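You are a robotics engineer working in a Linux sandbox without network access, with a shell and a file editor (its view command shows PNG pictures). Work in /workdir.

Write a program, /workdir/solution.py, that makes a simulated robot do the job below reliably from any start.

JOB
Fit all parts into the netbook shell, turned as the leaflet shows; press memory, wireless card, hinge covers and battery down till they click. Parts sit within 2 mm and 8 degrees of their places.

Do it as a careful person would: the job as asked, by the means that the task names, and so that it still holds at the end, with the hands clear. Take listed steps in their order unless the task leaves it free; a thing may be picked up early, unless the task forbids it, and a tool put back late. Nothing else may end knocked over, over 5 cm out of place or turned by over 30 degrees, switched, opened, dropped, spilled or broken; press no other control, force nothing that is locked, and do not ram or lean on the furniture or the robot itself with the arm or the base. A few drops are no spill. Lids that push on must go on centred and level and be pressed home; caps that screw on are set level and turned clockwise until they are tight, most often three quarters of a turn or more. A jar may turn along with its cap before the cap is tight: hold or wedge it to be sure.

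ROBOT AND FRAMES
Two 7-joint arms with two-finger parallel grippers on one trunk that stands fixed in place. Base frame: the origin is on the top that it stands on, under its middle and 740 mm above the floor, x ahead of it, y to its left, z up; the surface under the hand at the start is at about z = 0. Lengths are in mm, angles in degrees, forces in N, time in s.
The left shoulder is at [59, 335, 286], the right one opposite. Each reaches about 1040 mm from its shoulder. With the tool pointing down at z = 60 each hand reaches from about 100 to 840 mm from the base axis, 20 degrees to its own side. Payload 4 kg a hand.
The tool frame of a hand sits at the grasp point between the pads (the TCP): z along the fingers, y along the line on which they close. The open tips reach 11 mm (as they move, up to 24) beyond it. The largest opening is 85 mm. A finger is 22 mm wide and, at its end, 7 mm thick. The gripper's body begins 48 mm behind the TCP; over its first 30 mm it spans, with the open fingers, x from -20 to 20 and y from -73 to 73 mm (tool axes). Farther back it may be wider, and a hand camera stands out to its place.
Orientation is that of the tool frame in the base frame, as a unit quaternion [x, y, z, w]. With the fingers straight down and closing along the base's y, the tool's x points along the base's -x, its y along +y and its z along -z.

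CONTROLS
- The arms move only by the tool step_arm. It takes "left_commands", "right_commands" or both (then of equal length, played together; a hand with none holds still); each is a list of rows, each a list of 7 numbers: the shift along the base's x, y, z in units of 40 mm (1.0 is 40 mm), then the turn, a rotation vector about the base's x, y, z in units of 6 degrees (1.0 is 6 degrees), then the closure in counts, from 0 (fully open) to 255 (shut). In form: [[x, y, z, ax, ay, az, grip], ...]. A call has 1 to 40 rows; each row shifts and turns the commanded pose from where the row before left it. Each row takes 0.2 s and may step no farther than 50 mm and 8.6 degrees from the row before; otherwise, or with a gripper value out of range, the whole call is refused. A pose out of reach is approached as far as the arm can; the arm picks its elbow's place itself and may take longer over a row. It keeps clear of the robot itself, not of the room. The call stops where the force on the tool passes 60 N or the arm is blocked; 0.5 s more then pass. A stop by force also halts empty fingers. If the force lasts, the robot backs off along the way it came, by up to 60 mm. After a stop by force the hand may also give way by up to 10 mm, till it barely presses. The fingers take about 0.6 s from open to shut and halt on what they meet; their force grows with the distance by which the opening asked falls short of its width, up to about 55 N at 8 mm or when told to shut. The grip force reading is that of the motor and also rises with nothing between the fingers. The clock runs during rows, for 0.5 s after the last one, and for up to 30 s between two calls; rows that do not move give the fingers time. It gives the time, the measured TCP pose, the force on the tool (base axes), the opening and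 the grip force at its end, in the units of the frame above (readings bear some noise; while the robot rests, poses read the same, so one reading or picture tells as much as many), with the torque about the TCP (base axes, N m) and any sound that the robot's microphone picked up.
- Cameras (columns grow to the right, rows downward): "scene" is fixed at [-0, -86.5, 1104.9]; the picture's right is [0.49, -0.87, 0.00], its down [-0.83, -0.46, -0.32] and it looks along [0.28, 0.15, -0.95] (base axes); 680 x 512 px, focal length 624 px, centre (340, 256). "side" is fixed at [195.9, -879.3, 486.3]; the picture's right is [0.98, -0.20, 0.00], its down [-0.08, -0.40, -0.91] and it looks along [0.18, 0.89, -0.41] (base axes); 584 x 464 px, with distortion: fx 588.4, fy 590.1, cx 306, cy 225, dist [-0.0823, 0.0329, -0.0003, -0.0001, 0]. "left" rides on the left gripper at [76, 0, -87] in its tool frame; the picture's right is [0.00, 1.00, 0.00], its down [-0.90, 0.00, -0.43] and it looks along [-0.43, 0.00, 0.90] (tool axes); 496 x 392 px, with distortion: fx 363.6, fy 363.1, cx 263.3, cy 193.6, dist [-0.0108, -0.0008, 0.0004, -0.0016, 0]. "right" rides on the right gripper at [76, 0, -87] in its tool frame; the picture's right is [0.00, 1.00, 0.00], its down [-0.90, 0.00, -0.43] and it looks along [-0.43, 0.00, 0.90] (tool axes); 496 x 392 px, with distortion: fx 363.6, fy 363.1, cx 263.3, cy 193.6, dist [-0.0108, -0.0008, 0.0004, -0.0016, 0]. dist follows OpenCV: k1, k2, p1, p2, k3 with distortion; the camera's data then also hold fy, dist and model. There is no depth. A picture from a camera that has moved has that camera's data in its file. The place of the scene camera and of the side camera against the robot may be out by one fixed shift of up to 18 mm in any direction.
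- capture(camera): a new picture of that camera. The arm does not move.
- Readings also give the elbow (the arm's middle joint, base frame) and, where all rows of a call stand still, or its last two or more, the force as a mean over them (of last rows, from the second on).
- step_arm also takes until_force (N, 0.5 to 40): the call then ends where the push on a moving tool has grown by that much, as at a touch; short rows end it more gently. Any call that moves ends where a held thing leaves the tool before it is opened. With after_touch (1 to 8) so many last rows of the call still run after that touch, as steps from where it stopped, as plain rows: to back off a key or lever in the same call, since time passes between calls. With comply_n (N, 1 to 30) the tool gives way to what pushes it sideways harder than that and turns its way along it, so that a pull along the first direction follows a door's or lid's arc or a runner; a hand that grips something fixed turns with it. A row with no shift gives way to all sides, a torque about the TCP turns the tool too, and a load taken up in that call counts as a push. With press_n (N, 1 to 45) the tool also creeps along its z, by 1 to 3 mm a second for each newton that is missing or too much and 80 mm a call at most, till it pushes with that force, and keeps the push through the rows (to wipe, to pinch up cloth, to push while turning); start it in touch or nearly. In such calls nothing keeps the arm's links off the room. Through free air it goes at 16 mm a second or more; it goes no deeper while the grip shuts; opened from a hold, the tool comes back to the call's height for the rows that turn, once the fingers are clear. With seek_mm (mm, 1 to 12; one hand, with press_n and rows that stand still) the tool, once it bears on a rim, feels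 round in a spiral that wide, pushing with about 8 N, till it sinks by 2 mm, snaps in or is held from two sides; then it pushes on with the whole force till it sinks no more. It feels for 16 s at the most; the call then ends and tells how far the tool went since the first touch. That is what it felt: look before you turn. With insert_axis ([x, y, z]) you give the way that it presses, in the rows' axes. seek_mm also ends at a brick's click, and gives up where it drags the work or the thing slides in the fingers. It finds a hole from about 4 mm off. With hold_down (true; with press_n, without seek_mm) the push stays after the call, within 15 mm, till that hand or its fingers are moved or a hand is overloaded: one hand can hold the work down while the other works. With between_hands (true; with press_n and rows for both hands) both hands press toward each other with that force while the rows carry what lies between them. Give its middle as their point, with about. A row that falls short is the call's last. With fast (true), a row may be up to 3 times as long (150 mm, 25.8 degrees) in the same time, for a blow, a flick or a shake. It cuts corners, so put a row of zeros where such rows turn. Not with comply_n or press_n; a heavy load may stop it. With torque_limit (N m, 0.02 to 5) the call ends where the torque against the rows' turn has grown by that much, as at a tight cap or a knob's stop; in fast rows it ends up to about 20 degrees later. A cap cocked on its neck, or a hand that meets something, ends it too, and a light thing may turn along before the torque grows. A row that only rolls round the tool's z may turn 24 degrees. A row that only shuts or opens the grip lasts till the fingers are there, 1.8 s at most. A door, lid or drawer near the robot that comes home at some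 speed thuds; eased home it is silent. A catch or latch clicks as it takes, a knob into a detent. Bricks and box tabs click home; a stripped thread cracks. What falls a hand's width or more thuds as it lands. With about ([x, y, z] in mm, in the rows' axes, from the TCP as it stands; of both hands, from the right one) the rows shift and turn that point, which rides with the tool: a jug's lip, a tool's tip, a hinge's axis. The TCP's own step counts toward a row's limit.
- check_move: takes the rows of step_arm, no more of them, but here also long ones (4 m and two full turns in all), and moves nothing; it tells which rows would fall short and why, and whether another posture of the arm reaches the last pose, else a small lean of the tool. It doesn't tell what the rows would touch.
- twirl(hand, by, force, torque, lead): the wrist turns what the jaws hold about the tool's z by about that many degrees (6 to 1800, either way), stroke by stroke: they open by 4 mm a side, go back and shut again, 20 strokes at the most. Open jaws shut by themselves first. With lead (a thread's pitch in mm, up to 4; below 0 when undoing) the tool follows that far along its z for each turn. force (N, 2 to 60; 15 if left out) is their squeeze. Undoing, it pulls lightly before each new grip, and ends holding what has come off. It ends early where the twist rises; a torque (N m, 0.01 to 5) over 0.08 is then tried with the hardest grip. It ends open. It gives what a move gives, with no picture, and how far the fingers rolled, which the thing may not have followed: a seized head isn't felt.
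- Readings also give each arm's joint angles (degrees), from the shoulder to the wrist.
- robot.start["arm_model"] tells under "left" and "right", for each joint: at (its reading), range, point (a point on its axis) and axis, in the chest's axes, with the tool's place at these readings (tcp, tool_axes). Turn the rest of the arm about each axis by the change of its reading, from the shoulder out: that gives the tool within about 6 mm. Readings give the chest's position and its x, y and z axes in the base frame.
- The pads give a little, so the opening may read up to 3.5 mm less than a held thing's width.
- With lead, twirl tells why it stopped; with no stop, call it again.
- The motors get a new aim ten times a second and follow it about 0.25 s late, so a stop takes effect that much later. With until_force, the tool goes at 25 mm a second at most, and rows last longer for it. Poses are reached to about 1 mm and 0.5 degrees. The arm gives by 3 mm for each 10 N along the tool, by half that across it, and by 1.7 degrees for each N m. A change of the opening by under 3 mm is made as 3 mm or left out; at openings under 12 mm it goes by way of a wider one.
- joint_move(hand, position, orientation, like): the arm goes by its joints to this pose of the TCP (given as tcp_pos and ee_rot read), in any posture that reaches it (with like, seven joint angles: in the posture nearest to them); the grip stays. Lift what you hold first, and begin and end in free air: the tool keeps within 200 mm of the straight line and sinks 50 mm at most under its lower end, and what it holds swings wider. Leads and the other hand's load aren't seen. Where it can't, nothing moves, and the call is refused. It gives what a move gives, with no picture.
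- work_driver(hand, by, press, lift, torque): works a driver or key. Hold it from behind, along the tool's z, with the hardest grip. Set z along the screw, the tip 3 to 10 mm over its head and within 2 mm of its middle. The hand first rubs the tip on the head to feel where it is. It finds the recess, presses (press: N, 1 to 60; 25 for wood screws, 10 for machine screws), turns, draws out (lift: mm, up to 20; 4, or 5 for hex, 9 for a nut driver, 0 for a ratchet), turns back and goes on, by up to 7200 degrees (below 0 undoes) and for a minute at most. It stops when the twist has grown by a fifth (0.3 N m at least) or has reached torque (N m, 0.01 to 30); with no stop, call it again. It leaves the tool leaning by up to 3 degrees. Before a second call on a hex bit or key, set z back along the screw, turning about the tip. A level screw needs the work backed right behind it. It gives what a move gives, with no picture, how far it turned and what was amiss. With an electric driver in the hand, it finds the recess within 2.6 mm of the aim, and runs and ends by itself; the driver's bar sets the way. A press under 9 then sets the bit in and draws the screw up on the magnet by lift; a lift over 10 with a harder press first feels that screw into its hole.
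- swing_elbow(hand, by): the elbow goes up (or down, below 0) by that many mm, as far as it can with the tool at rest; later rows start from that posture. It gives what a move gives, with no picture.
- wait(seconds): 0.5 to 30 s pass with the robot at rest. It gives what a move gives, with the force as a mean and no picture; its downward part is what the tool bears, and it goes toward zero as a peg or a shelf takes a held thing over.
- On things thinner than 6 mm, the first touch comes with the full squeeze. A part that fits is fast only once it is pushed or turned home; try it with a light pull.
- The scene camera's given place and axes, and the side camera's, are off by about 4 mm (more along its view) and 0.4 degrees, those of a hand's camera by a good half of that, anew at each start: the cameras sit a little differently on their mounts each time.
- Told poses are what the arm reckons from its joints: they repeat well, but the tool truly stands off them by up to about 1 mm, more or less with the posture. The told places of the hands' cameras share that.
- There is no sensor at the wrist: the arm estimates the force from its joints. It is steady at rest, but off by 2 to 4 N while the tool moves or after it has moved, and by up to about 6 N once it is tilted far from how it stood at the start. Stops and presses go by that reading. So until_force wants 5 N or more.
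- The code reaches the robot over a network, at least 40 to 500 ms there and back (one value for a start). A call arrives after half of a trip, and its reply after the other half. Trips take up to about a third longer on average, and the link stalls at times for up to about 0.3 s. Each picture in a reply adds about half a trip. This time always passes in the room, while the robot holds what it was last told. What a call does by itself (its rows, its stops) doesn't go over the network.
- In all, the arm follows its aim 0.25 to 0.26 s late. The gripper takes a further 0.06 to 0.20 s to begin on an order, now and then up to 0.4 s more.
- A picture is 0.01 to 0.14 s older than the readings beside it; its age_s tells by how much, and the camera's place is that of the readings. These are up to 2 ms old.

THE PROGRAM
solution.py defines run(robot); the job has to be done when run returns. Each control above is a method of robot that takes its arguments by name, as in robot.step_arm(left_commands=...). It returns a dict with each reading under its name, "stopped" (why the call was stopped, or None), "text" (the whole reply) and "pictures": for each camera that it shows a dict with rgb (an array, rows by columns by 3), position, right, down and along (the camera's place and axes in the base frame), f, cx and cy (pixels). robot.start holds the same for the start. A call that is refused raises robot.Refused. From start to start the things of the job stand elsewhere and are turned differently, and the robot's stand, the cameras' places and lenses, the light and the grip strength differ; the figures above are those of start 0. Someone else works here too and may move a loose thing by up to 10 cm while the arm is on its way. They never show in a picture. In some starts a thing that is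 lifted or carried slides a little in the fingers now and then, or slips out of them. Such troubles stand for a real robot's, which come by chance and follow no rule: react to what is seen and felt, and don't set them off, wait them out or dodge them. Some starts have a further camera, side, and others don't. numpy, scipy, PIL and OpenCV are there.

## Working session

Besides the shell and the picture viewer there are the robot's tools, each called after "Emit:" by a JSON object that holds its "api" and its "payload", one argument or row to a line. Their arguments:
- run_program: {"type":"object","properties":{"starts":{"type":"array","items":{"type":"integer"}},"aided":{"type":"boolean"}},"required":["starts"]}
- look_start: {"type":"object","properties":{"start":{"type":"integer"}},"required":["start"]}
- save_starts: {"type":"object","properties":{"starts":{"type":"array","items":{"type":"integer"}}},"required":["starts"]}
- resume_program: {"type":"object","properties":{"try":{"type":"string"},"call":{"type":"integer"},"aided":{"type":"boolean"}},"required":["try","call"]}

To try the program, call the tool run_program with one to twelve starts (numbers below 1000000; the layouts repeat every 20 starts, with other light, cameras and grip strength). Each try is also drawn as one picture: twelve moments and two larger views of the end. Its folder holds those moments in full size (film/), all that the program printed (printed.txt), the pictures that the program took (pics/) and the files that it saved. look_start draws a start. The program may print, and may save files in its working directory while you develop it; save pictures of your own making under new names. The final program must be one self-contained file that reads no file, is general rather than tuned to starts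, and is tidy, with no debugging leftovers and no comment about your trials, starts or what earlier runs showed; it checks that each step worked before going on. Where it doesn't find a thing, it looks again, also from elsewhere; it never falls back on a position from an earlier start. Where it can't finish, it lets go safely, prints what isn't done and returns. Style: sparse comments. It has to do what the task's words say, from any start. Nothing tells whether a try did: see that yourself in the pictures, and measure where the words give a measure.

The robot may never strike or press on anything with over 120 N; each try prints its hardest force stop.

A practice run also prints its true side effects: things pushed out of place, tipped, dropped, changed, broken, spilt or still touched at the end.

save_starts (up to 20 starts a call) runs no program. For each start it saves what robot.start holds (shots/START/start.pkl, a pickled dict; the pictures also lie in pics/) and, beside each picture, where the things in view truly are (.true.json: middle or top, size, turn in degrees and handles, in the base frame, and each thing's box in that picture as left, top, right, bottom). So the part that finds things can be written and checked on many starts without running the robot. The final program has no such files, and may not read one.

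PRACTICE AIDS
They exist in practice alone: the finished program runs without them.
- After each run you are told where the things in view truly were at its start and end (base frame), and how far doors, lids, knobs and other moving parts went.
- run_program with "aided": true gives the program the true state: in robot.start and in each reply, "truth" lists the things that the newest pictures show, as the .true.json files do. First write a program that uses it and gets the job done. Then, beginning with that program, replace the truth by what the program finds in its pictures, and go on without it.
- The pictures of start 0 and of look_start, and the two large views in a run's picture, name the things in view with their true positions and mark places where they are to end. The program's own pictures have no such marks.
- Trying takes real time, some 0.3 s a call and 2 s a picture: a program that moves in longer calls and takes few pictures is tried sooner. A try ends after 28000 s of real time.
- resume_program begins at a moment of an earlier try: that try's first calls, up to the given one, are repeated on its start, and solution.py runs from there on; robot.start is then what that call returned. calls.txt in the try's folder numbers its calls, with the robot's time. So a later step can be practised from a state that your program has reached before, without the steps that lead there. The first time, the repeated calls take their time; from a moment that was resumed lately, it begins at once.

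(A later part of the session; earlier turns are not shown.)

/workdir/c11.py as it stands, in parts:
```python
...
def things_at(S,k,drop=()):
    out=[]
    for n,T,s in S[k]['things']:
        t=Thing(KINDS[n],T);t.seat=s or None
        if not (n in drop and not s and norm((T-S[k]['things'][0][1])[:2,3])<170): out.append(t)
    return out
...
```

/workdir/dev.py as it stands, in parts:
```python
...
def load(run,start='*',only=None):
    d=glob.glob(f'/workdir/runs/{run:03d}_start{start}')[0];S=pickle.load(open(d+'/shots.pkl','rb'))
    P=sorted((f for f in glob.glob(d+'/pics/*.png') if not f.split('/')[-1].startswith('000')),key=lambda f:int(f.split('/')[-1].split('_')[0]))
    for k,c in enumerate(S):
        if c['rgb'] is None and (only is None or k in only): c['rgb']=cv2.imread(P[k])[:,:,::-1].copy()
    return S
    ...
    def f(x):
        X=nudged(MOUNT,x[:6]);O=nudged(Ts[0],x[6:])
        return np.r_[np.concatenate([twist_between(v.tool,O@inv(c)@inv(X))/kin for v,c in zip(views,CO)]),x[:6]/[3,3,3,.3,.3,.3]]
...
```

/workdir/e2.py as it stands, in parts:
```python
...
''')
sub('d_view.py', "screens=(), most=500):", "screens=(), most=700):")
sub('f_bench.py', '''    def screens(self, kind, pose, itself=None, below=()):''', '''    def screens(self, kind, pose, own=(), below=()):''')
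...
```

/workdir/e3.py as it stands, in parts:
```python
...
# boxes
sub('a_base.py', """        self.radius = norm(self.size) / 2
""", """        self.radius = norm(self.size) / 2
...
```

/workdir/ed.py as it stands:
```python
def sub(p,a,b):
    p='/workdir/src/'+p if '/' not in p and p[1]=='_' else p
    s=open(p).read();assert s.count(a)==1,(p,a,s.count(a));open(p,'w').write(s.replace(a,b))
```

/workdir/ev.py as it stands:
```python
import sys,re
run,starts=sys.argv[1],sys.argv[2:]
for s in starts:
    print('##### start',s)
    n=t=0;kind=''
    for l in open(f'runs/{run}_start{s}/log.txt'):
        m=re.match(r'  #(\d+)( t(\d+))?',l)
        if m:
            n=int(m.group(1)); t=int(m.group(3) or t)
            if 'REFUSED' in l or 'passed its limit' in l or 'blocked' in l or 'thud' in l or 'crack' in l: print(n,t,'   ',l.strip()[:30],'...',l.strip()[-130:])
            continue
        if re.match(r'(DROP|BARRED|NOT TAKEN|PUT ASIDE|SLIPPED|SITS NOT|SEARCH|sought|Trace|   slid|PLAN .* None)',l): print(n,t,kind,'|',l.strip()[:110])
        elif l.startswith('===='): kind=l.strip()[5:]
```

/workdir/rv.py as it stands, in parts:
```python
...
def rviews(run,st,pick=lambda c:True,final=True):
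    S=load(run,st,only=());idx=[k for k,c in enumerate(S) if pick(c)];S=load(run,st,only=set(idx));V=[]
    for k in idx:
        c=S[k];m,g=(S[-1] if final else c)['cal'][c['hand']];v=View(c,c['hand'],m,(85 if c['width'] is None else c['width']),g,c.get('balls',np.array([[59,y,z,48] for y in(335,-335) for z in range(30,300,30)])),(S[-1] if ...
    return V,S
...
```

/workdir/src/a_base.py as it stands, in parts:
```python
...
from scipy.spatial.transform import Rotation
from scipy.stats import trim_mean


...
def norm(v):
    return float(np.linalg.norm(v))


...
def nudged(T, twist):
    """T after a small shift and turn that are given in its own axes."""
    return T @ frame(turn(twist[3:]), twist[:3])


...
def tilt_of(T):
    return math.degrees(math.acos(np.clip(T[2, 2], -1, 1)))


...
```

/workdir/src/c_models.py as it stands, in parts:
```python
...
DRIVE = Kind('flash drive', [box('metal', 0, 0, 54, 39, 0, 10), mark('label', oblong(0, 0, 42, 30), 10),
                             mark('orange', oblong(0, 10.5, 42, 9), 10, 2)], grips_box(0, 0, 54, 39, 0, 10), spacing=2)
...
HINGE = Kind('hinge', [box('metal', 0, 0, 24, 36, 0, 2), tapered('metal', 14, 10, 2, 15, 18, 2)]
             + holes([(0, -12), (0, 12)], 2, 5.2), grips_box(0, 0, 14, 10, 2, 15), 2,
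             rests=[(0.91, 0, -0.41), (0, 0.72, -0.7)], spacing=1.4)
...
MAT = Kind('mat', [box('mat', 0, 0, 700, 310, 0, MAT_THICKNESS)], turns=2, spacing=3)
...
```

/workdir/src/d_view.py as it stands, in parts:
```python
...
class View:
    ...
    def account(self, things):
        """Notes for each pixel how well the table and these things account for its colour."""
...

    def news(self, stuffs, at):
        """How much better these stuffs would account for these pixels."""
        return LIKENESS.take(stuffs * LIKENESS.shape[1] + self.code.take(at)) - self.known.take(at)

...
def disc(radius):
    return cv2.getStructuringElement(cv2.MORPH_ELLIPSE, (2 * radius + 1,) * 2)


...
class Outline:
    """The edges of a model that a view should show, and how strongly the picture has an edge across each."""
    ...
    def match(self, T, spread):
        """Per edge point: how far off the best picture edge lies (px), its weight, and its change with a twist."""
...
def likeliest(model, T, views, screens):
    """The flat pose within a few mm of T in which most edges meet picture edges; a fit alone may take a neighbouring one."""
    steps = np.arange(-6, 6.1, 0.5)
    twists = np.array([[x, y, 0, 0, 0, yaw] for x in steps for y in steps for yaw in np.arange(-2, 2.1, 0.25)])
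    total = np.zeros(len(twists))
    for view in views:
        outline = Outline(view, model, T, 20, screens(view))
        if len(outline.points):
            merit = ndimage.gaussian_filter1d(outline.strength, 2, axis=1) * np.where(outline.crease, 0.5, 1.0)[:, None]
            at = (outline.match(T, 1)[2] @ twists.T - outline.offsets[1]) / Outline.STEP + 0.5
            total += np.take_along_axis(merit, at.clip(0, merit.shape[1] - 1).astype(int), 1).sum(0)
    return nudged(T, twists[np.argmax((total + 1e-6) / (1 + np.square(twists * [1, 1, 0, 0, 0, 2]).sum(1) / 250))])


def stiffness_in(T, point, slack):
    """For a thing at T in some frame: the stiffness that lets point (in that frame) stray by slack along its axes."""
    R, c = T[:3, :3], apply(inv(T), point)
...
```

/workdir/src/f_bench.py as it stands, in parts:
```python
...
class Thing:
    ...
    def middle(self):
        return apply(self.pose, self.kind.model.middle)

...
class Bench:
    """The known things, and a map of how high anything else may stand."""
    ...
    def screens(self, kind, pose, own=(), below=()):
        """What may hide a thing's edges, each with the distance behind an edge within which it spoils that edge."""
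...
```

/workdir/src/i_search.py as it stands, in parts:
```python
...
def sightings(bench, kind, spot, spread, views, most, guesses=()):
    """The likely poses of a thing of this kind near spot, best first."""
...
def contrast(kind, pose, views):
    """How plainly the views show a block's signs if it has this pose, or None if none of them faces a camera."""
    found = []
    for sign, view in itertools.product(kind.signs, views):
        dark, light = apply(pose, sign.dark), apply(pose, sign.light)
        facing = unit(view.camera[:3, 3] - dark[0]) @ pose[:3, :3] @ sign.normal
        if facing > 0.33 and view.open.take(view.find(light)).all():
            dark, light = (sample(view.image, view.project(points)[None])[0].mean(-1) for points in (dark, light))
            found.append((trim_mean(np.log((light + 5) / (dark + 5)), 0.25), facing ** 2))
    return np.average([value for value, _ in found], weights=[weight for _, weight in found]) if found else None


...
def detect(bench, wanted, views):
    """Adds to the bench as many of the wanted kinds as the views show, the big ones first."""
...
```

```bash
cd /workdir && cat src/j_scout.py rv.py m21.py spy.py body.py body_drop.py
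```

```text
# ---------------------------------------------------------------- looking round

class Stuck(Exception):
    """The job can't go on."""


class Scout:
    """Finds out, with the cameras of both hands, where everything is."""

    def __init__(self, robot):
        self.hands = [Hand(robot, side) for side in ('left', 'right')]
        self.bench = Bench([(hand.shoulder, 47, 700) for hand in self.hands] + STAND_POSTS)
        for hand, other in zip(self.hands, self.hands[::-1]):
            hand.bench, hand.other = self.bench, other
        self.shell = Seat(SHELL, None, 0, 0, 0, 0)
        self.seats = leaflet_seats(self.shell)

    def use(self, hand):
        hand.other.park()
        return hand

    def glance(self, point, distance, seen=(), side=None, goal=None):
        """A picture of point by the hand that has it easiest, and would go on to goal most easily."""
        efforts = {}
        for hand in self.hands:
            spans = [norm(p + UP * hand.wrist - hand.shoulder) for p in (point, goal) if p is not None]
            efforts[hand] = (next(hand.viewpoints(point, distance, seen, side), [math.inf])[0] + 2 * hand.parked
                             + sum(max(0, span - 640) + max(0, 340 - span) for span in spans) / 30)
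        for hand in sorted(self.hands, key=efforts.get):
            view = self.use(hand).glance(point, distance, seen, side) if efforts[hand] < math.inf else None
            if view:
                return view
        return None

    def find_shell(self):
        views = []
        for inward in (20, 70, -30, 110):
            tag('first')
            views += filter(None, [hand.peek(inward) for hand in self.hands])
            fit = fit_shell(guess_shell(self.bench, views), views)
            note('guess', fit.score, fit.pose[:3, 3], yaw_of(fit.pose))
            if fit.score > 0.3:
                self.bench.place_wall(fit.pose)
                tag('over')
                view = self.glance(fit.pose[:3, 3], 420, side=UP)
                if view:
                    views.append(view)
                    fit = fit_shell(guess_shell(self.bench, [view]), [view])
                    note('over', fit.score, fit.pose[:3, 3], yaw_of(fit.pose))
                    if fit.score > 0.42:
                        return fit.pose, views
        raise Stuck('the shell is not to be seen')

    def sweep(self, columns=(-330, -110, 110, 330), rows=(-250, -60, 120), distance=420):
        """Pictures from above of a grid of places round the shell."""
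        places = apply(self.shell.thing.pose, [[x, y, 0] for x in columns for y in rows])
        views = []
        tag('survey')
        for hand in sorted(self.hands, key=lambda hand: hand.parked):
            own = [p for p in places if hand is min(self.hands, key=lambda arm: abs(norm((p - arm.shoulder)[:2]) - 400))]
            while own:
                own.sort(key=lambda p: -norm(p - hand.pose[:3, 3]))
                views.append(self.use(hand).glance(own.pop(), distance, side=UP))
        return [view for view in views if view]

    def adjust(self, views):
        """Brings the pictures in line with what is known of their cameras by now."""
        for hand in self.hands:
            own = [view for view in views if view.side == hand.side]
            hand.gain = white_balance(own)
            for view in own:
                view.adjust(hand.mount, hand.gain, hand.shift)

    def chart(self, views):
        bench = self.bench
        ramp = bench.leaflet = leaflet_ramp(bench, views, self.shell.thing.pose)
        bench.hull = np.maximum(bench.barred, np.where(ramp > 0, ramp, carved(bench, views, worktops=ramp.any())))

    def chart_near(self, thing, views):
        """Renews the map of low unknown things round thing."""
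        bench, ground = self.bench, self.bench.ground(self.bench.grid)
        near = np.linalg.norm(bench.grid - thing.middle[:2], axis=-1) < thing.kind.model.radius + 40
        near &= ndimage.maximum_filter(bench.hull, 5) < bench.table + 45
        near &= sum(view.open.take(view.find(np.dstack([bench.grid, ground]))) for view in views) >= 2
        bench.hull = np.where(near, np.minimum(carved(bench, views, 300), ground + 20), bench.hull)

    def register(self):
        """Calibrates both cameras on the shell, and shifts the arms' frames till they agree on its place."""
        shell, views, places = self.shell.thing, [], {}
        for hand in sorted(self.hands, key=lambda hand: hand.parked):
            seen = []
            tag('calib')
            for _ in range(4):
                seen += filter(None, [self.use(hand).glance(shell.middle, 290, seen)])
            if seen:
                hand.mount, shell.pose = calibrate(seen, shell.pose)
                places[hand] = shell.pose[:3, 3]
            views += seen
        for hand, place in places.items():
            shell.pose = frame(shell.pose[:3, :3], np.mean(list(places.values()), 0))
            hand.shift_frame(shell.pose[:3, 3] - place)
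            note('shift', hand.side, hand.shift)
        return views

    def survey(self):
        bench = self.bench
        pose, views = self.find_shell()
        shell = self.shell.thing = Thing(SHELL, pose)
        bench.things = [shell]
        views += self.sweep()
        self.adjust(views)
        mat = Thing(MAT, find_mat(bench, views, pose))
        bench.things.append(mat)
        self.chart(views)
        views += self.register()
        bench.table = shell.pose[2, 3] - MAT_THICKNESS
        self.adjust(views)
        mat.pose = find_mat(bench, views, shell.pose)
        detect(bench, [seat.kind for seat in self.seats] + [STRIP, STRIP, PAD], views)
        self.chart(views)

    def missing(self):
        """The kinds of the parts that are neither seated nor known to lie anywhere."""
        wanted = collections.Counter(seat.kind for seat in self.seats if not seat.thing)
        return list((wanted - collections.Counter(thing.kind for thing in self.bench.loose())).elements())

    def views_of(self, point, distance, count, goal=None):
        views = []
        for _ in range(count):
            views += filter(None, [self.glance(point, distance, views, goal=goal)])
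        return views

    def look_round(self, point):
        """Looks for missing parts round point, and takes off the map what is no longer there."""
        bench = self.bench
        tag('near')
        views = self.views_of(point, 320, 3)
        detect(bench, self.missing(), views)
        bench.hull = np.maximum.reduce([bench.barred, bench.leaflet, np.minimum(bench.hull, carved(bench, views, 400))])

    def refit(self, thing, views, spreads, slack, pose=None, prior=None):
        pose = thing.pose if pose is None else pose
        screens = self.bench.screens(thing.kind, pose, [thing], [thing.seat.on.thing] if thing.seat else [])
        return fit_edges(thing.kind.model, pose, views, spreads, slack, screens, prior)

    def touch_up(self, thing, views):
        """Refits a loose thing that is about where it is thought to be, keeping its tilt; returns the score."""
        fit = self.refit(thing, views, (3, 1.5, 1), stiffness_in(thing.pose, thing.middle, (1.2, 1.2, 1, 0.2, 0.2, 2)))
        note('touch up ' + thing.kind.name, fit, thing.pose)
        if fit.score > 0.35:
            thing.pose = fit.pose
        return fit.score

    def study(self, thing, views):
        """The best account of a loose thing in these pictures, be it as another part of the same colour."""
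        bench = self.bench
        bench.things.remove(thing)
        for view in views:
            view.account(bench.things)
        found = sightings(bench, thing.kind, thing.middle, 4, views, 10, [thing.pose])[:1]
        if found[0].quality < 1.1:
            for kind in dict.fromkeys(seat.kind for seat in self.seats if not seat.thing):
                if kind is not thing.kind and kind.stuff == thing.kind.stuff:
                    found += [rival for rival in sightings(bench, kind, thing.middle, 5, views, 10)[:1] if rival.quality > 0.9]
        bench.things.append(thing)
        return max(found, key=lambda sighting: sighting.merit)

    def orient(self, thing, views):
        """Looks at a block's sides until its signs show which way up it is. If all are plain, the sign is
        taken to be underneath, unless the seat has just refused it that way up."""
        kind, least = thing.kind, thing.kind.signs[0].least
        poses = [thing.pose @ T for T in kind.twins()]
        sides = [(T, T[:3, :3] @ sign.normal) for T in poses for sign in kind.signs]
        for T, side in sorted(sides, key=lambda pair: -pair[1][2])[:4]:
            plain = all((contrast(kind, pose, views) or 0) < least for pose in poses)
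            if plain and side[2] > -0.45 and contrast(kind, T, views) is None:
                views += filter(None, [self.glance(thing.middle, thing.range, side=side)])
        contrasts = [contrast(kind, T, views) for T in poses]
        note('signs', contrasts)
        unseen = -1 if thing.refused else least
        scores = [unseen - 0.01 * (1 - T[2, 2]) if value is None else value for T, value in zip(poses, contrasts)]
        thing.pose, thing.refused = poses[np.argmax(scores)], False
        self.touch_up(thing, views)

    def inspect(self, thing, goal=None):
        """Looks at a loose thing from close by and returns the pictures; if it is gone, looks round for it instead."""
        bench = self.bench
        tag('inspect ' + thing.kind.name)
        views = self.views_of(thing.middle, thing.range, 3, goal)
        best = self.study(thing, views) if views else None
        note('study', thing.kind.name, len(views), best and (best.kind.name, best.middle, round(tilt_of(best.pose)), 'c%.2f e%.2f q%.2f' % (best.colours, best.edges, best.quality)))
        if not best or (best.quality < 0.75 and best.edges < 0.55):
            bench.things.remove(thing)
            bench.mistaken.append((thing.kind, thing.middle))
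            self.look_round(thing.middle)
            return []
        thing.kind, thing.pose, thing.studied = best.kind, best.pose, True
        if thing.kind.signs:
            self.orient(thing, views)
        for other in bench.loose():
            if other is not thing and norm(other.middle - thing.middle) < other.kind.model.radius + thing.kind.model.radius + 25:
                self.touch_up(other, views)
        self.chart_near(thing, views)
        return views

    def search(self, kind):
        """Looks for a part that is missing: among its look-alikes, then everywhere, then everywhere more closely."""
        bench = self.bench
        note('SEARCH', kind.name)
        for thing in bench.loose():
            if kind in self.missing() and thing.kind.stuff == kind.stuff and not thing.studied:
                self.inspect(thing)
        for grid in ((), (range(-400, 401, 160), (-320, -170, -20, 130), 280)):
            if kind in self.missing():
                views = self.sweep(*grid)
                detect(bench, self.missing(), views)
                if kind in self.missing():
                    for thing in bench.loose():
                        bench.things.remove(thing)
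                    detect(bench, self.missing(), views)
from fake import *
def rviews(run,st,pick=lambda c:True,final=True):
    S=load(run,st,only=());idx=[k for k,c in enumerate(S) if pick(c)];S=load(run,st,only=set(idx));V=[]
    for k in idx:
        c=S[k];m,g=(S[-1] if final else c)['cal'][c['hand']];v=View(c,c['hand'],m,(85 if c['width'] is None else c['width']),g,c.get('balls',np.array([[59,y,z,48] for y in(335,-335) for z in range(30,300,30)])),(S[-1] if final else c).get('shift',{}).get(c['hand'],0.0));v.g=g;v.tag=c['tag'];v.c_=c;v.k=k;V.append(v)
    return V,S
def rbench(c):
    b=Bench([]);b.table=c['table'];b.things=[Thing(KINDS[n],T) for n,T,_ in c['things']];return b
from rv import *
def rjob(run,st,k):
    """job with the hull charted from the survey, things as at picture k"""
    V,S=rviews(run,st,lambda c:c['tag'] in('first','over','survey','calib') and not any(s for _,_,s in c['things']))
    first=next(c for c in S if c['tag'].startswith('inspect'))
    r=Fake(st%20);j=Job(r);b=j.bench;b.table=first['table'];b.things=[Thing(KINDS[n],T) for n,T,_ in first['things']];j.shell.thing=b.things[0]
    b.place_wall(b.things[0].pose);j.chart(V)
    b.things=[Thing(KINDS[n],T) for n,T,_ in S[k]['things']];j.shell.thing=b.things[0]
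    for t,(n,T,s) in zip(b.things,S[k]['things']):
        if s:
            seat=min((x for x in j.seats if x.kind is t.kind and not x.thing and x.on.thing),key=lambda x:norm(x.poses()[0][:3,3]-T[:3,3]),default=None)
            if seat: seat.thing,t.seat=t,seat
    return j,V,S
def hullpic(b,name='v/a.png'):
    h=b.heights();im=cv2.applyColorMap((np.clip(h/285,0,1)**.4*255).astype(np.uint8),cv2.COLORMAP_TURBO)[80:280,110:370][::-1,::-1]
    cv2.imwrite(name,cv2.resize(im,None,fx=4,fy=4,interpolation=cv2.INTER_NEAREST))
if __name__=='__main__':
    j,V,S=rjob(15,13,76);b=j.bench;hullpic(b)
    th=next(t for t in b.loose() if t.kind is PORT);seat=next(s for s in j.seats if s.kind is PORT)
    p=Planner(b,j.hands,th,collections.Counter());print(p.straight(seat),p.detour(seat),len(list(p.takes(42))))
    print(b.heights(th)[b.cells(th.middle)],b.hull[b.cells(th.middle)])
    V2,_=rviews(15,13,lambda c:c['n']==334);v=V2[0];cv2.imwrite('v/b.png',draw(v,[(MAT.model,b.things[1].pose)],2))

import pickle, time
class Spy:
    """dev only: logs calls and keeps pictures"""
    def __init__(s, robot):
        s.r = robot; s.start = robot.start; s.Refused = robot.Refused; s.shots = []; s.n = 0; s.tag = ''; s.job = None; s.last = robot.start
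        s.log = open('log.txt', 'w'); s.t0 = time.time()
    def note(s, *a):
        with np.printoptions(precision=2, suppress=True, linewidth=250): print(*a, file=s.log, flush=True)
    def save(s): pickle.dump(s.shots, open('shots.pkl', 'wb'))
    def __getattr__(s, name):
        def call(**kw):
            s.n += 1
            try: r = getattr(s.r, name)(**kw)
            except s.Refused as e:
                s.note('  #%d %s REFUSED %s' % (s.n, name, e)); raise
            if name == 'capture':
                h = kw['camera']; c = dict(r['pictures'][h]); c['rgb'] = None
                if s.job: c.update(things=[(t.kind.name, t.pose, bool(t.seat)) for t in s.job.bench.things], cal={a.side: (a.mount, a.gain) for a in s.job.hands}, shift={a.side: a.shift for a in s.job.hands}, hold=[(a.held.kind.name, a.hold) for a in s.job.hands if a.held], table=s.job.bench.table, joints={a.side: a.joints for a in s.job.hands})
                c.update(tag=s.tag, hand=h, n=s.n, truth=r.get('truth'), width=s.last.get(h + '_grip_width'))
                s.shots.append(c); len(s.shots) % 20 or s.save(); s.note('  #%d pic %d %s %s' % (s.n, len(s.shots) - 1, h, s.tag))
            elif name == 'check_move': s.note('  #%d check' % s.n, r['text'].replace('\n', ' | ')[:400])
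            else:
                s.last = r; h = kw.get('hand') or ('left' if 'left_commands' in kw else 'right')
                extra = [l for l in r['text'].split('\n') if not l.startswith(('left_', 'right_', 'chest', 't:', 'left joints', 'right joints'))]
                rows = kw.get(h + '_commands', [])
                s.note('  #%d t%.0f %s %s' % (s.n, r['t'], name[:4], h[0]), len(rows), 'g%s' % (rows[-1][6] if rows else ''), r[h + '_tcp_pos'], 'F', r[h + '_force'], 'w', r[h + '_grip_width'], r[h + '_finger_force'],
                       'q', [round(q) for q in r[h + '_joint angles']], {k: v for k, v in kw.items() if 'commands' not in k} or '', extra or '')
            return r
        return call
SPY = None
def note(*a):
    if SPY is None or a[0] is None: return
    a = list(a)
    if len(a) == 3 and isinstance(a[1], Fit): a = [a[0], 's%.2f n%d' % (a[1].score, a[1].count), twist_between(a[2], a[1].pose)]
    SPY.note(*a)
def tag(t):
    if SPY: SPY.tag = t
import traceback
def run(robot):
    global SPY
    SPY=robot=Spy(robot)
    job=robot.job=Job(robot)
    try: job.work()
    except Exception as error: note(traceback.format_exc());print('EXC',repr(error))
    try: job.withdraw()
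    except Exception as error: note(traceback.format_exc());print('EXC',repr(error))
    print(job.undone() or 'done');robot.save()
import traceback
class Dropper(Spy):
    """dev only: lets go of a carried part now and then, to practise the recovery"""
    def __init__(s, robot):
        super().__init__(robot)
        s.rng = np.random.default_rng(int(abs(robot.start['left_tcp_pos'][0]) * 10) + int(robot.start['pictures']['scene']['rgb'].sum() % 9973))
        s.fate = {}
    def step_arm(s, **kw):
        call = Spy.__getattr__(s, 'step_arm')
        side = 'left' if 'left_commands' in kw else 'right'
        hand = s.job and next(h for h in s.job.hands if h.side == side)
        rows = kw[side + '_commands']
        if hand and hand.held and len(kw) == 1 and len(rows) > 2 and any(any(r[:6]) for r in rows):
            t = hand.held
            if t not in s.fate:
                p = 0.6 if t.kind in (MEMORY, WIRELESS, COIN) else 0.3
                s.fate[t] = (s.rng.choice([0, 1, 1, 1]) if s.rng.random() < p else -1)
            if s.fate[t] == 0:
                k = int(s.rng.integers(1, len(rows)))
                g = rows[0][6]
                s.note('DROP', t.kind.name)
                r = call(**{side + '_commands': rows[:k] + [r[:6] + [max(0, g - 45)] for r in (rows[k:k + 1] + [[0.0] * 7] * 3)]})
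                s.fate[t] = -1
                r = dict(call(**{side + '_commands': [[0.0] * 6 + [g]]}))
                r['stopped'] = 'the held thing left the tool'
                return r
            s.fate[t] -= 1
        return call(**kw)
def run(robot):
    global SPY
    SPY=robot=Dropper(robot)
    job=robot.job=Job(robot)
    try: job.work()
    except Exception as error: note(traceback.format_exc());print('EXC',repr(error))
    try: job.withdraw()
    except Exception as error: note(traceback.format_exc());print('EXC',repr(error))
    print(job.undone() or 'done');robot.save()
```

```bash
cd /workdir && export OMP_NUM_THREADS=1 OPENBLAS_NUM_THREADS=1 && cat ed.py && python3 - <<'EOF'
from ed import sub
sub('a_base.py', "from scipy.stats import trim_mean\n", "")
sub('i_search.py', """            found.append((trim_mean(np.log((light + 5) / (dark + 5)), 0.25), facing ** 2))
""", """            ratios = np.sort(np.log((light + 5) / (dark + 5)))
            found.append((ratios[len(ratios) // 4:len(ratios) - len(ratios) // 4].mean(), facing ** 2))
""")
sub('d_view.py', """    steps = np.arange(-6, 6.1, 0.5)
    twists = np.array([[x, y, 0, 0, 0, yaw] for x in steps for y in steps for yaw in np.arange(-2, 2.1, 0.25)])
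    total = np.zeros(len(twists))
    for view in views:
        outline = Outline(view, model, T, 20, screens(view))
        if len(outline.points):
            merit = ndimage.gaussian_filter1d(outline.strength, 2, axis=1) * np.where(outline.crease, 0.5, 1.0)[:, None]
            at = (outline.match(T, 1)[2] @ twists.T - outline.offsets[1]) / Outline.STEP + 0.5
            total += np.take_along_axis(merit, at.clip(0, merit.shape[1] - 1).astype(int), 1).sum(0)
    return nudged(T, twists[np.argmax((total + 1e-6) / (1 + np.square(twists * [1, 1, 0, 0, 0, 2]).sum(1) / 250))])
""", """    steps = np.arange(-6, 6.1, 0.5)
    twists = np.array([[[x, y, 0, 0, 0, yaw] for x in steps for y in steps] for yaw in np.arange(-2, 2.1, 0.25)])
    totals = np.full(twists.shape[:2], 1e-6)
    for view in views:
        outline = Outline(view, model, T, 20, screens(view))
        if len(outline.points):
            merit = ndimage.gaussian_filter1d(outline.strength, 2, axis=1) * np.where(outline.crease, 0.5, 1.0)[:, None]
            change = outline.match(T, 1)[2]
            for total, shifts in zip(totals, twists):
                at = (change @ shifts.T - outline.offsets[1]) / Outline.STEP + 0.5
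                total += np.take_along_axis(merit, at.clip(0, merit.shape[1] - 1).astype(int), 1).sum(0)
    totals /= 1 + np.square(twists * [1, 1, 0, 0, 0, 2]).sum(-1) / 250
    return nudged(T, twists.reshape(-1, 6)[totals.argmax()])
""")
EOF
cat fake.py; python3 ev.py 018 60 | head -80
```

```text
def sub(p,a,b):
    p='/workdir/src/'+p if '/' not in p and p[1]=='_' else p
    s=open(p).read();assert s.count(a)==1,(p,a,s.count(a));open(p,'w').write(s.replace(a,b))
from sv import *
import dev
dev.note=lambda *a:None;dev.tag=lambda t:None
KINDS={k.name:k for k in globals().values() if isinstance(k,Kind)}
class Fake:
    class Refused(Exception): pass
    def __init__(s,st):
        s.start=pickle.load(open(f'/workdir/shots/{st}/start.pkl','rb'));s.ch={h:Chain(s.start,h) for h in('left','right')}
        s.q={h:np.array(s.start[h+'_joint angles']) for h in s.ch};s.T={h:s.ch[h].place(s.q[h])[2] for h in s.ch};s.t=0;s.lo=np.full(7,999.);s.hi=-s.lo;s.w={h:85.2 for h in s.ch}
    def reply(s):
        r={'stopped':None,'text':''}
        for h in s.ch:
            P,A,T=s.ch[h].place(s.q[h]);r.update({h+'_tcp_pos':T[:3,3],h+'_ee_rot':Rotation.from_matrix(T[:3,:3]).as_quat(),h+'_force':[0,0,0],h+'_grip_width':s.w[h],h+'_joint angles':s.q[h],h+'_elbow':P[3]})
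        return r
    def check_move(s,**k): s.t+=.4;return {'text':'ok'}
    def step_arm(s,**k):
        h='left' if 'left_commands' in k else 'right';s.t+=.9
        for r in k[h+'_commands']:
            r=np.array(r);assert norm(r[:3])*40<=50 and norm(r[3:6])*6<=8.6,r
            s.T[h]=frame(turn(r[3:6]*6)@s.T[h][:3,:3],s.T[h][:3,3]+r[:3]*40);s.q[h]=s.ch[h].follow(s.q[h],s.T[h]);s.t+=.2;s.lo=np.minimum(s.lo,s.q[h]);s.hi=np.maximum(s.hi,s.q[h]);s.w[h]=85.2-r[6]/3
        return s.reply()
    def joint_move(s,hand,position,orientation,like):
        q=np.array(like,float);T=frame(Rotation.from_quat(orientation).as_matrix(),position);c=s.ch[hand];A=c.place(q)[2]
        for k in np.linspace(0,1,20): q=c.follow(q,nudged(A,k*twist_between(A,T)))
        dev_=[c.place(s.q[hand]+k*(q-s.q[hand]))[2][:3,3]-position for k in np.linspace(0,1,21)]
        if os.environ.get('JM'): print('jm',hand,s.q[hand].round(),q.round(),np.round(dev_).min(0),np.round(dev_).max(0))
        s.q[hand]=q;s.T[hand]=T;s.t+=3;return s.reply()
    def swing_elbow(s,hand,by):
        c=s.ch[hand];q=s.q[hand];z0=c.place(q)[0][3,2];s.t+=1.5
        for it in range(60):
            P,A,T=c.place(q);n=np.linalg.svd(np.vstack([np.cross(A,T[:3,3]-P).T/300,A.T]))[2][-1]
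            q2=max((c.follow(q+d*3*n,s.T[hand]) for d in(-1,1)),key=lambda q:c.place(q)[0][3,2]);z=c.place(q2)[0][3,2]
            if z<=P[3,2] or z>z0+by or np.abs(q2).max()>174: break
            q=q2
        s.q[hand]=q;return s.reply()
def setup(st):
    r=Fake(st);j=Job(r);b=j.bench
    hull,b.table,th=pickle.load(open(f'/workdir/v/bench{st}.pkl','rb'))
    b.things=[Thing(KINDS[n],T) for n,T in th];j.shell.thing=b.things[0];b.place_wall(b.things[0].pose);b.hull=np.maximum(b.barred,hull)
    for h in j.hands: h.look=lambda h=h:type('V',(),{'camera':h.pose@MOUNT,'side':h.side})()
    for h in j.hands: h.peek(20)
    return r,j
FAILS=collections.Counter()
_f=Arm.foresees
def foresees(self,stops):
    joints, others = self.joints, self.other.chain.balls(self.other.joints)[4:]
    least = np.minimum(0, self.chain.margins(joints, others) - 2)
    for T in sum(self.legs(stops), []):
        joints = self.chain.follow(joints, T);m=self.chain.margins(joints, others)-least
        if (m<0).any(): FAILS[(['q%dlo'%k for k in range(1,8)]+['q%dhi'%k for k in range(1,8)]+['stand','other'])[m.argmin()]]+=1;return False
    return True
Arm.foresees=foresees
##### start 60
206 394 FILL card reader | DROP card reader
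208 398 FILL card reader | SLIPPED
486 834 FILL drive buffer | DROP drive buffer
488 838 FILL drive buffer | SLIPPED
574 977 FILL main board | DROP main board
576 982 FILL main board | SLIPPED
645 1097 FILL coin cell | DROP coin cell
647 1101 FILL coin cell | SLIPPED
685 1173 FILL coin cell | sought 2.7037220040466465 [-1.3   1.93  2.7 ] [-1.6 -1.6  6.9]
693 1198 FILL coin cell | sought 2.8642323641392764 [-2.18  2.08  2.86] [-0.6 -2.8  6.2]
694 1199 FILL coin cell | PUT ASIDE
819 1391 FILL memory module | DROP memory module
821 1395 FILL memory module | SLIPPED
929 1564 FILL heat sink | DROP heat sink
931 1568 FILL heat sink | SLIPPED
957 1605 FILL heat sink | slid s0.45 n155 [ 0.3   0.92  2.75 17.47  0.03 -0.46]
991 1658 FILL hinge | DROP hinge
993 1663 FILL hinge | SLIPPED
1042 1740 FILL hinge | slid s0.51 n115 [ 2.02  0.01 -0.28 -0.   -5.9   0.07]
1061 1765 FILL hinge | SEARCH hinge
1141 1908 FILL hinge | SEARCH hinge
1281 2134 FILL hinge cover | DROP hinge cover
1283 2138 FILL hinge cover | SLIPPED
1344 2271 FILL hinge cover | DROP hinge cover
1346 2276 FILL hinge cover | SLIPPED
1425 2416 FILL hinge cover | sought 13.698255974141397 [ 2.49  0.34 13.7 ] [0.4 1.7 7.4]
1434 2444 FILL hinge cover | sought 13.321817980454767 [ 2.61 -1.48 13.32] [1.1 1.9 8.5]
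1435 2445 FILL hinge cover | PUT ASIDE
1459 2482 FILL hinge cover | SITS NOT heat sink s0.48 n619 [ 1.28  0.4  -0.2   0.39 -0.16  0.13]
1570 2663 FILL battery | slid s0.64 n240 [  1.97  -0.2    0.95  -0.01 -11.58   0.12]
1572 2666 FILL battery | slid s0.62 n271 [ 1.35 -0.04  0.6  -0.13 -6.91  0.09]
1574 2669 FILL battery | slid s0.56 n277 [ 1.29 -0.05  0.64 -0.1  -6.77 -0.16]
1578 2674 FILL battery | slid s0.41 n233 [ 1.98  0.01  1.27 -0.04 -6.55 -0.03]
1594 2697 FILL battery | slid s0.17 n205 [ 2.27 -0.05  3.65  0.    0.35 -0.14]
1602 2709     #1602 t2709 step l 7 g148 [416 ... he force on the tool passed its limit at 63 N (the readings are from after the stop); the commanded pose is now the measured one']
1604 2728 FILL battery | sought 5.795513893965207 [-2.59  3.46  5.8 ] [-3.9 -2.8  9.1]
1615 2741 FILL battery | PUT ASIDE
1675 2845 FILL battery | slid s0.71 n210 [ 2.17  0.34  1.17 -0.1  -9.91  0.16]
1677 2848 FILL battery | slid s0.68 n195 [ 1.    0.03 -0.55 -0.01 -5.53  0.05]
1685 2859 FILL battery | slid s0.70 n199 [  3.58  -0.06   2.34  -0.11 -15.41  -0.35]
1692 2870 FILL battery | slid s0.79 n191 [ 1.31  0.06  0.82  0.16 -6.47  0.43]
1706 2889 FILL battery | slid s0.78 n188 [  2.94  -0.06   1.66  -0.16 -17.95  -0.1 ]
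1709 2910 FILL battery | sought 7.125600972571554 [0.36 3.49 7.13] [ 1.5 -0.7  4. ]
1731 2956 FILL battery | sought 13.762516609457208 [-0.37 -4.73 13.76] [4.1 0.3 7.1]
1732 2957 FILL battery | PUT ASIDE
1782 3043 FILL battery | slid s0.68 n268 [  3.52  -0.33   1.69   0.04 -17.25   0.06]
1784 3046 FILL battery | slid s0.66 n260 [ 1.4  -0.01  0.48 -0.04 -6.59  0.12]
1798 3065 FILL battery | slid s0.28 n169 [  0.6    0.18   0.03  -0.23 -12.62  -0.48]
1800 3068 FILL battery | slid s0.54 n141 [ 3.79 -0.08  1.76  0.19 -3.13  0.19]
1804 3074 FILL battery | slid s0.15 n117 [ 3.31 -0.02  2.17  0.04 -1.68 -0.06]
1841 3152 FILL battery | sought 9.468396078720211 [0.59 2.66 9.47] [2.4 0.3 3.1]
1851 3164 FILL battery | slid s0.12 n117 [-0.67 -0.05 -0.74  0.18 -0.16  0.02]
1855 3187 FILL battery | sought 7.401601820360213 [-2.43  0.48  7.4 ] [ 4.1 -1.2  4.4]
1856 3188 FILL battery | PUT ASIDE
1876 3222 FILL battery | SITS NOT wireless card s0.69 n789 [ -0.33  -0.95   1.95  -0.32  -0.23 -16.24]
1882 3233 FILL battery | SITS NOT wireless card s0.48 n416 [  0.26  -0.2    1.89  -0.33   0.86 -14.16]
1888 3240 FILL battery | SITS NOT wireless card s0.67 n824 [  0.11  -0.16   1.91  -0.49  -0.09 -16.59]
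1888 3240 FILL battery | SITS NOT hinge cover s0.60 n348 [ 1.1   1.11  0.31  0.12 -0.53 -0.06]
1918 3290 FILL battery | slid s0.70 n201 [ 0.89  0.3  -0.3  -0.07 -4.08 -0.28]
1926 3301 FILL battery | slid s0.73 n200 [  3.33   0.12   2.     0.11 -12.81   0.49]
1928 3304 FILL battery | slid s0.80 n197 [ 1.47 -0.    0.75 -0.03 -6.29  0.32]
1937 3317 FILL battery | slid s0.81 n188 [ 2.48 -0.05  1.41 -0.19 -9.27 -0.14]
1947 3331 FILL battery | slid s0.85 n181 [  2.54  -0.08   1.44  -0.15 -11.16  -0.28]
1951 3337 FILL battery | slid s0.86 n186 [ 1.52 -0.03  0.86  0.05 -8.58  0.07]
1954 3358 FILL battery | sought 14.111552881487576 [-2.64 -0.43 14.11] [ 1.7 -3.   7.3]
1963 3386 FILL battery | sought 15.479040251898994 [ 3.05  1.76 15.48] [0.9 1.2 4.8]
1964 3387 FILL battery | PUT ASIDE
2013 3468 FILL battery | slid s0.63 n258 [  3.25  -0.32   1.87   0.1  -13.89  -0.13]
2033 3512 FILL battery | sought 6.538406833733781 [ 3.9  -2.3   6.54] [-2.3  3.2  3.9]
2051 3552 FILL battery | sought 5.408865058023345 [-0.66  1.49  5.41] [ 5.1 -1.5  7.7]
2052 3554 FILL battery | PUT ASIDE
2097 3626 FILL battery | slid s0.72 n220 [  2.95   0.33   0.53  -0.07 -11.31   0.1 ]
2099 3629 FILL battery | slid s0.68 n215 [ 1.71  0.01  0.37 -0.04 -6.8   0.06]
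2101 3632 FILL battery | slid s0.73 n210 [ 1.63 -0.02  0.37 -0.04 -6.29  0.1 ]
2103 3635 FILL battery | slid s0.71 n198 [ 0.97 -0.05 -0.6  -0.04 -4.56 -0.05]
2118 3656 FILL battery | slid s0.82 n205 [  3.29   0.06   2.17  -0.08 -12.81  -0.01]
2124 3664 FILL battery | slid s0.79 n195 [  3.08  -0.03   1.49  -0.06 -12.79   0.05]
2128 3670 FILL battery | slid s0.81 n189 [  2.29  -0.02   1.03  -0.08 -11.36  -0.01]
2131 3692 FILL battery | sought 7.017342420547244 [2.07 1.15 7.02] [2.4 1.7 8.4]Exception ignored on flushing sys.stdout:
BrokenPipeError: [Errno 32] Broken pipe
```

```bash
cd /workdir && export OMP_NUM_THREADS=1 OPENBLAS_NUM_THREADS=1 && cat sv.py | head -30 && python3 - <<'EOF'
from ed import sub
sub('d_view.py', """    def news(self, stuffs, at):
""", """    def puzzle(self, things):
        \"\"\"Like account, but edges on the shell's plain floor are unaccounted for too: a pale part may lie there.\"\"\"
        self.account(things)
        per_mm = self.f[0] / norm(things[0].middle - self.camera[:3, 3])
        outlines = [outline for thing in things if thing.kind is not MAT for outline in self.outlines(thing.kind.model, thing.pose)]
        floor = np.zeros(self.code.shape, np.uint8)
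        for k, outline in enumerate(outlines):
            cv2.fillConvexPoly(floor, outline, int(k == 0), shift=3)
        light = np.log(cv2.GaussianBlur(self.image.mean(-1), (0, 0), 0.8) + 10)
        edges = cv2.erode(floor & self.open, disc(round(2 + 1.2 * per_mm))) & (np.hypot(*np.gradient(light)) > 0.06)
        self.known[cv2.morphologyEx(edges, cv2.MORPH_CLOSE, disc(round(6 * per_mm))) > 0] = 0

    def news(self, stuffs, at):
""")
sub('i_search.py', """        for view in views:
            view.account(bench.things)
        found = []
""", """        for view in views:
            view.puzzle(bench.things)
        found = []
""")
sub('i_search.py', """                    view.account(bench.things)
                for rival""", """                    view.puzzle(bench.things)
                for rival""")
sub('j_scout.py', """            view.account(bench.things)
        found = sightings""", """            view.puzzle(bench.things)
        found = sightings""")
EOF
cat > c12.py <<'EOF'
from c11 import *
import time
def show(*a):
    if a[0]:
        with np.printoptions(precision=1,suppress=True): print('   ',*a)
dev.note=show
rows=[]
for st,groups,kind,P in ((60,((217,218,219),(220,221,222)),HINGE,(413,-87,18)),(68,((200,201,202),(203,204,205)),HINGE,(405,50,18)),(66,((59,60,61),(62,63,64)),DRIVE,(401,-193,22))):
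  S0=load(18,st,only=())
  for ks in groups:
    V,S=rviews(18,st,lambda c:c['n'] in [S0[k]['n'] for k in ks]);print(st,ks,[v.tag for v in V])
    b=Bench([]);b.table=S[ks[0]]['table'];b.things=things_at(S,ks[0],('hinge','flash drive'))
    t=time.time();n=len(b.things);detect(b,[kind],V);print('  detect',[(x.kind.name,x.middle.round(1),round(tilt_of(x.pose))) for x in b.things[n:]],round(time.time()-t,1));b.things=b.things[:n]
    for v in V: v.puzzle(b.things)
    for s in sightings(b,kind,np.array(P,float),4,V,10)[:3]: print('  study',s.middle.round(1),round(tilt_of(s.pose)),'c%.2f e%.2f s%.2f q%.2f'%(s.colours,s.edges,s.spill,s.quality))
    rows.append(np.hstack([np.where((v.known<.3)[...,None],v.rgb*np.array([1,.4,.4]),v.rgb).astype(np.uint8)[::-1,::-1,::-1] for v in V]))
cv2.imwrite('v/a.png',np.vstack(rows[::2]));cv2.imwrite('v/b.png',np.vstack(rows[1::2]))
EOF
python3 c12.py
```

```text
from dev import *
def note(*a): pass
def tag(t): pass
RUN={**{s:11 for s in [0,2,3,4,5,6,7,8,9]},**{s:12 for s in [1,10,11,12,13,14,16,17,18,19]},15:10}
def shots(s): return load(RUN[s],s)
import os
cal=pickle.load(open('/workdir/cal.pkl','rb'))
gains=pickle.load(open('/workdir/gains.pkl','rb'))
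NAMES={'green main board':BOARD,'coin cell':COIN,'copper heat sink':SINK,'flat fan':FAN,'port board':PORT,'flash drive':DRIVE,'card reader':READER,'charging inlet':INLET,'netbook speaker':SPEAKER,'drive buffer':BUFFER,'lid hinge':HINGE,'blue memory module':MEMORY,'wireless card':WIRELESS,'hinge cover':COVER}
def centred(kind,R,c): return frame(R,np.array(c,float)-R@kind.model.middle)
def truth(s):
    th={}
    for f in glob.glob(f'/workdir/shots/{s}/pics/*.true.json'):
        for x in json.load(open(f))['things']: th[(x['name'],tuple(x['centre']))]=x
    return list(th.values())
def views(s):
    V=[]
    for c in shots(s):
        v=View(c,c['hand'],cal[s][0][c['hand']],c['width'] or 85,gains[s,int(c['hand']=='left')]);v.tag=c['tag'];v.g=gains[s,int(c['hand']=='left')];v.hand=c['hand'];V.append(v)
    return V
def rays_of(v,uv):
    K=np.array([[v.f[0],0,v.c[0]],[0,v.f[1],v.c[1]],[0,0,1.]])
    n=cv2.undistortPoints(np.array(uv,float).reshape(-1,1,2),K,np.array(v.dist)).reshape(-1,2)
    return unit(np.c_[n,np.ones(len(n))])@v.camera[:3,:3].T
def render(v,model,T):
    m=v.silhouette(model,T,1);vv,uu=np.nonzero(m);out=np.full(m.shape,-1);nz=np.zeros(m.shape)
    if len(vv):
        A=inv(T);d,st,n=model.cast(apply(A,v.camera[:3,3]),rays_of(v,np.c_[uu,vv])@A[:3,:3].T);out[vv,uu]=st;nz[vv,uu]=n@T[2,:3]
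    return out,nz
def crop(v,p,r=30,n=200,gain=1.0):
60 (217, 218, 219) ['inspect hinge', 'inspect hinge', 'inspect hinge']
      seen hinge [412.7 -87.5  23. ] c0.56 e0.48 s0.05 q0.90 3
  detect [('hinge', array([412.7, -87.5,  23. ]), 11)] 2.3
  study [412.7 -87.5  23. ] 12 c0.56 e0.48 s0.05 q0.90
  study [412.7 -87.5  23. ] 12 c0.56 e0.48 s0.05 q0.90
  study [412.7 -87.5  23. ] 12 c0.56 e0.48 s0.05 q0.90
60 (220, 221, 222) ['near', 'near', 'near']
      seen hinge [412.2 -91.3   4.8] c0.56 e0.37 s0.06 q0.79 3
      not hinge [525.1  22.7  11. ] c0.79 e0.37 s0.35 q0.54 3
      not hinge [524.1 -44.4  14. ] c0.77 e0.26 s0.51 q0.18 3
      not hinge [ 535.4 -208.7   22.1] c0.85 e0.26 s0.57 q0.06 3
      not hinge [536.7 -76.3  29.4] c0.88 e0.33 s0.79 q-0.17 3
      not hinge [535.2 -53.8  21.7] c0.87 e0.25 s0.78 q-0.26 3
  detect [('hinge', array([412.2, -91.3,   4.8]), 114)] 1.9
  study [411.7 -86.9  22.1] 17 c0.43 e0.49 s0.04 q0.82
  study [412.4 -91.    5.4] 114 c0.55 e0.35 s0.06 q0.76
  study [409.4 -85.8   8.1] 134 c0.64 e0.29 s0.11 q0.71
68 (200, 201, 202) ['inspect hinge', 'inspect hinge', 'inspect hinge']
      not hinge [407.3  53.9  11.3] c0.41 e0.25 s0.07 q0.56 3
      not hinge [409.4  50.4  15.1] c0.45 e0.21 s0.05 q0.54 3
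      not hinge [406.2  47.9  18.2] c0.51 e0.25 s0.12 q0.54 3
      not hinge [409.5  53.1  13.4] c0.41 e0.23 s0.08 q0.51 3
      not hinge [424.  125.2  11.5] c0.17 e0.31 s0.09 q0.29 3
      not hinge [405.9 125.2  11.4] c0.17 e0.30 s0.09 q0.28 3
  detect [] 2.2
  study [403.3  47.2  23.7] 7 c0.44 e0.50 s0.10 q0.70
  study [403.3  47.2  23.7] 7 c0.44 e0.50 s0.09 q0.70
  study [409.3  54.7   9.2] 0 c0.41 e0.27 s0.09 q0.55
68 (203, 204, 205) ['near', 'near', 'near']
      seen hinge [407.5  40.1  13.2] c0.53 e0.32 s0.03 q0.77 3
      not hinge [531.1 206.5   9.6] c0.75 e0.31 s0.51 q0.21 2
      not hinge [407.2 204.4   9.4] c0.13 e0.21 s0.05 q0.17 3
      not hinge [525.  132.7  11.6] c0.56 e0.30 s0.51 q0.00 3
      not hinge [533.   86.9  13.2] c0.79 e0.22 s0.73 q-0.18 3
      not hinge [528.1  97.7  19.6] c0.78 e0.24 s0.69 q-0.26 3
  detect [('hinge', array([407.5,  40.1,  13.2]), 17)] 1.7
  study [403.   47.   22.9] 7 c0.49 e0.58 s0.09 q0.87
  study [403.9  49.5  17.1] 31 c0.53 e0.40 s0.06 q0.80
  study [408.8  41.4   5.8] 134 c0.56 e0.29 s0.05 q0.73
66 (59, 60, 61) ['inspect flash drive', 'inspect flash drive', 'inspect flash drive']
      not flash drive [ 400.8 -192.8   23.5] c0.56 e0.54 s0.22 q0.59 3
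      not flash drive [ 401.1 -191.3   18. ] c0.59 e0.29 s0.17 q0.57 3
      not flash drive [ 400.8 -192.8   23.5] c0.56 e0.51 s0.22 q0.56 3
      not flash drive [ 402.1 -192.5   23.6] c0.52 e0.25 s0.21 q0.42 3
      not flash drive [ 401.4 -192.5   19.7] c0.57 e0.30 s0.22 q0.41 3
      not flash drive [ 396.7 -194.3    4.8] c0.34 e0.30 s0.16 q0.40 3
  detect [] 2.3
  study [ 400.8 -192.8   23.6] 10 c0.56 e0.54 s0.22 q0.59
  study [ 400.8 -192.8   23.6] 10 c0.56 e0.54 s0.22 q0.59
  study [ 401.7 -192.5   19.7] 6 c0.57 e0.33 s0.21 q0.50
66 (62, 63, 64) ['near', 'near', 'near']
      not flash drive [ 402.7 -192.6   18.6] c0.60 e0.37 s0.25 q0.55 3
      not flash drive [ 401.  -192.7   23.5] c0.56 e0.61 s0.29 q0.54 3
      not flash drive [ 401.  -192.7   23.5] c0.56 e0.60 s0.29 q0.54 3
      not flash drive [ 397.6 -195.4    4.6] c0.47 e0.30 s0.18 q0.50 3
      not flash drive [ 419.4 -189.5   17.2] c0.35 e0.38 s0.21 q0.37 3
      not flash drive [ 289.8 -260.9   23.2] c0.16 e0.20 s0.14 q0.12 3
  detect [] 2.5
  study [ 401.  -192.7   23.5] 9 c0.56 e0.61 s0.29 q0.55
  study [ 401.  -192.7   23.5] 9 c0.56 e0.60 s0.29 q0.54
  study [ 401.  -192.7   23.5] 9 c0.56 e0.60 s0.29 q0.54
```

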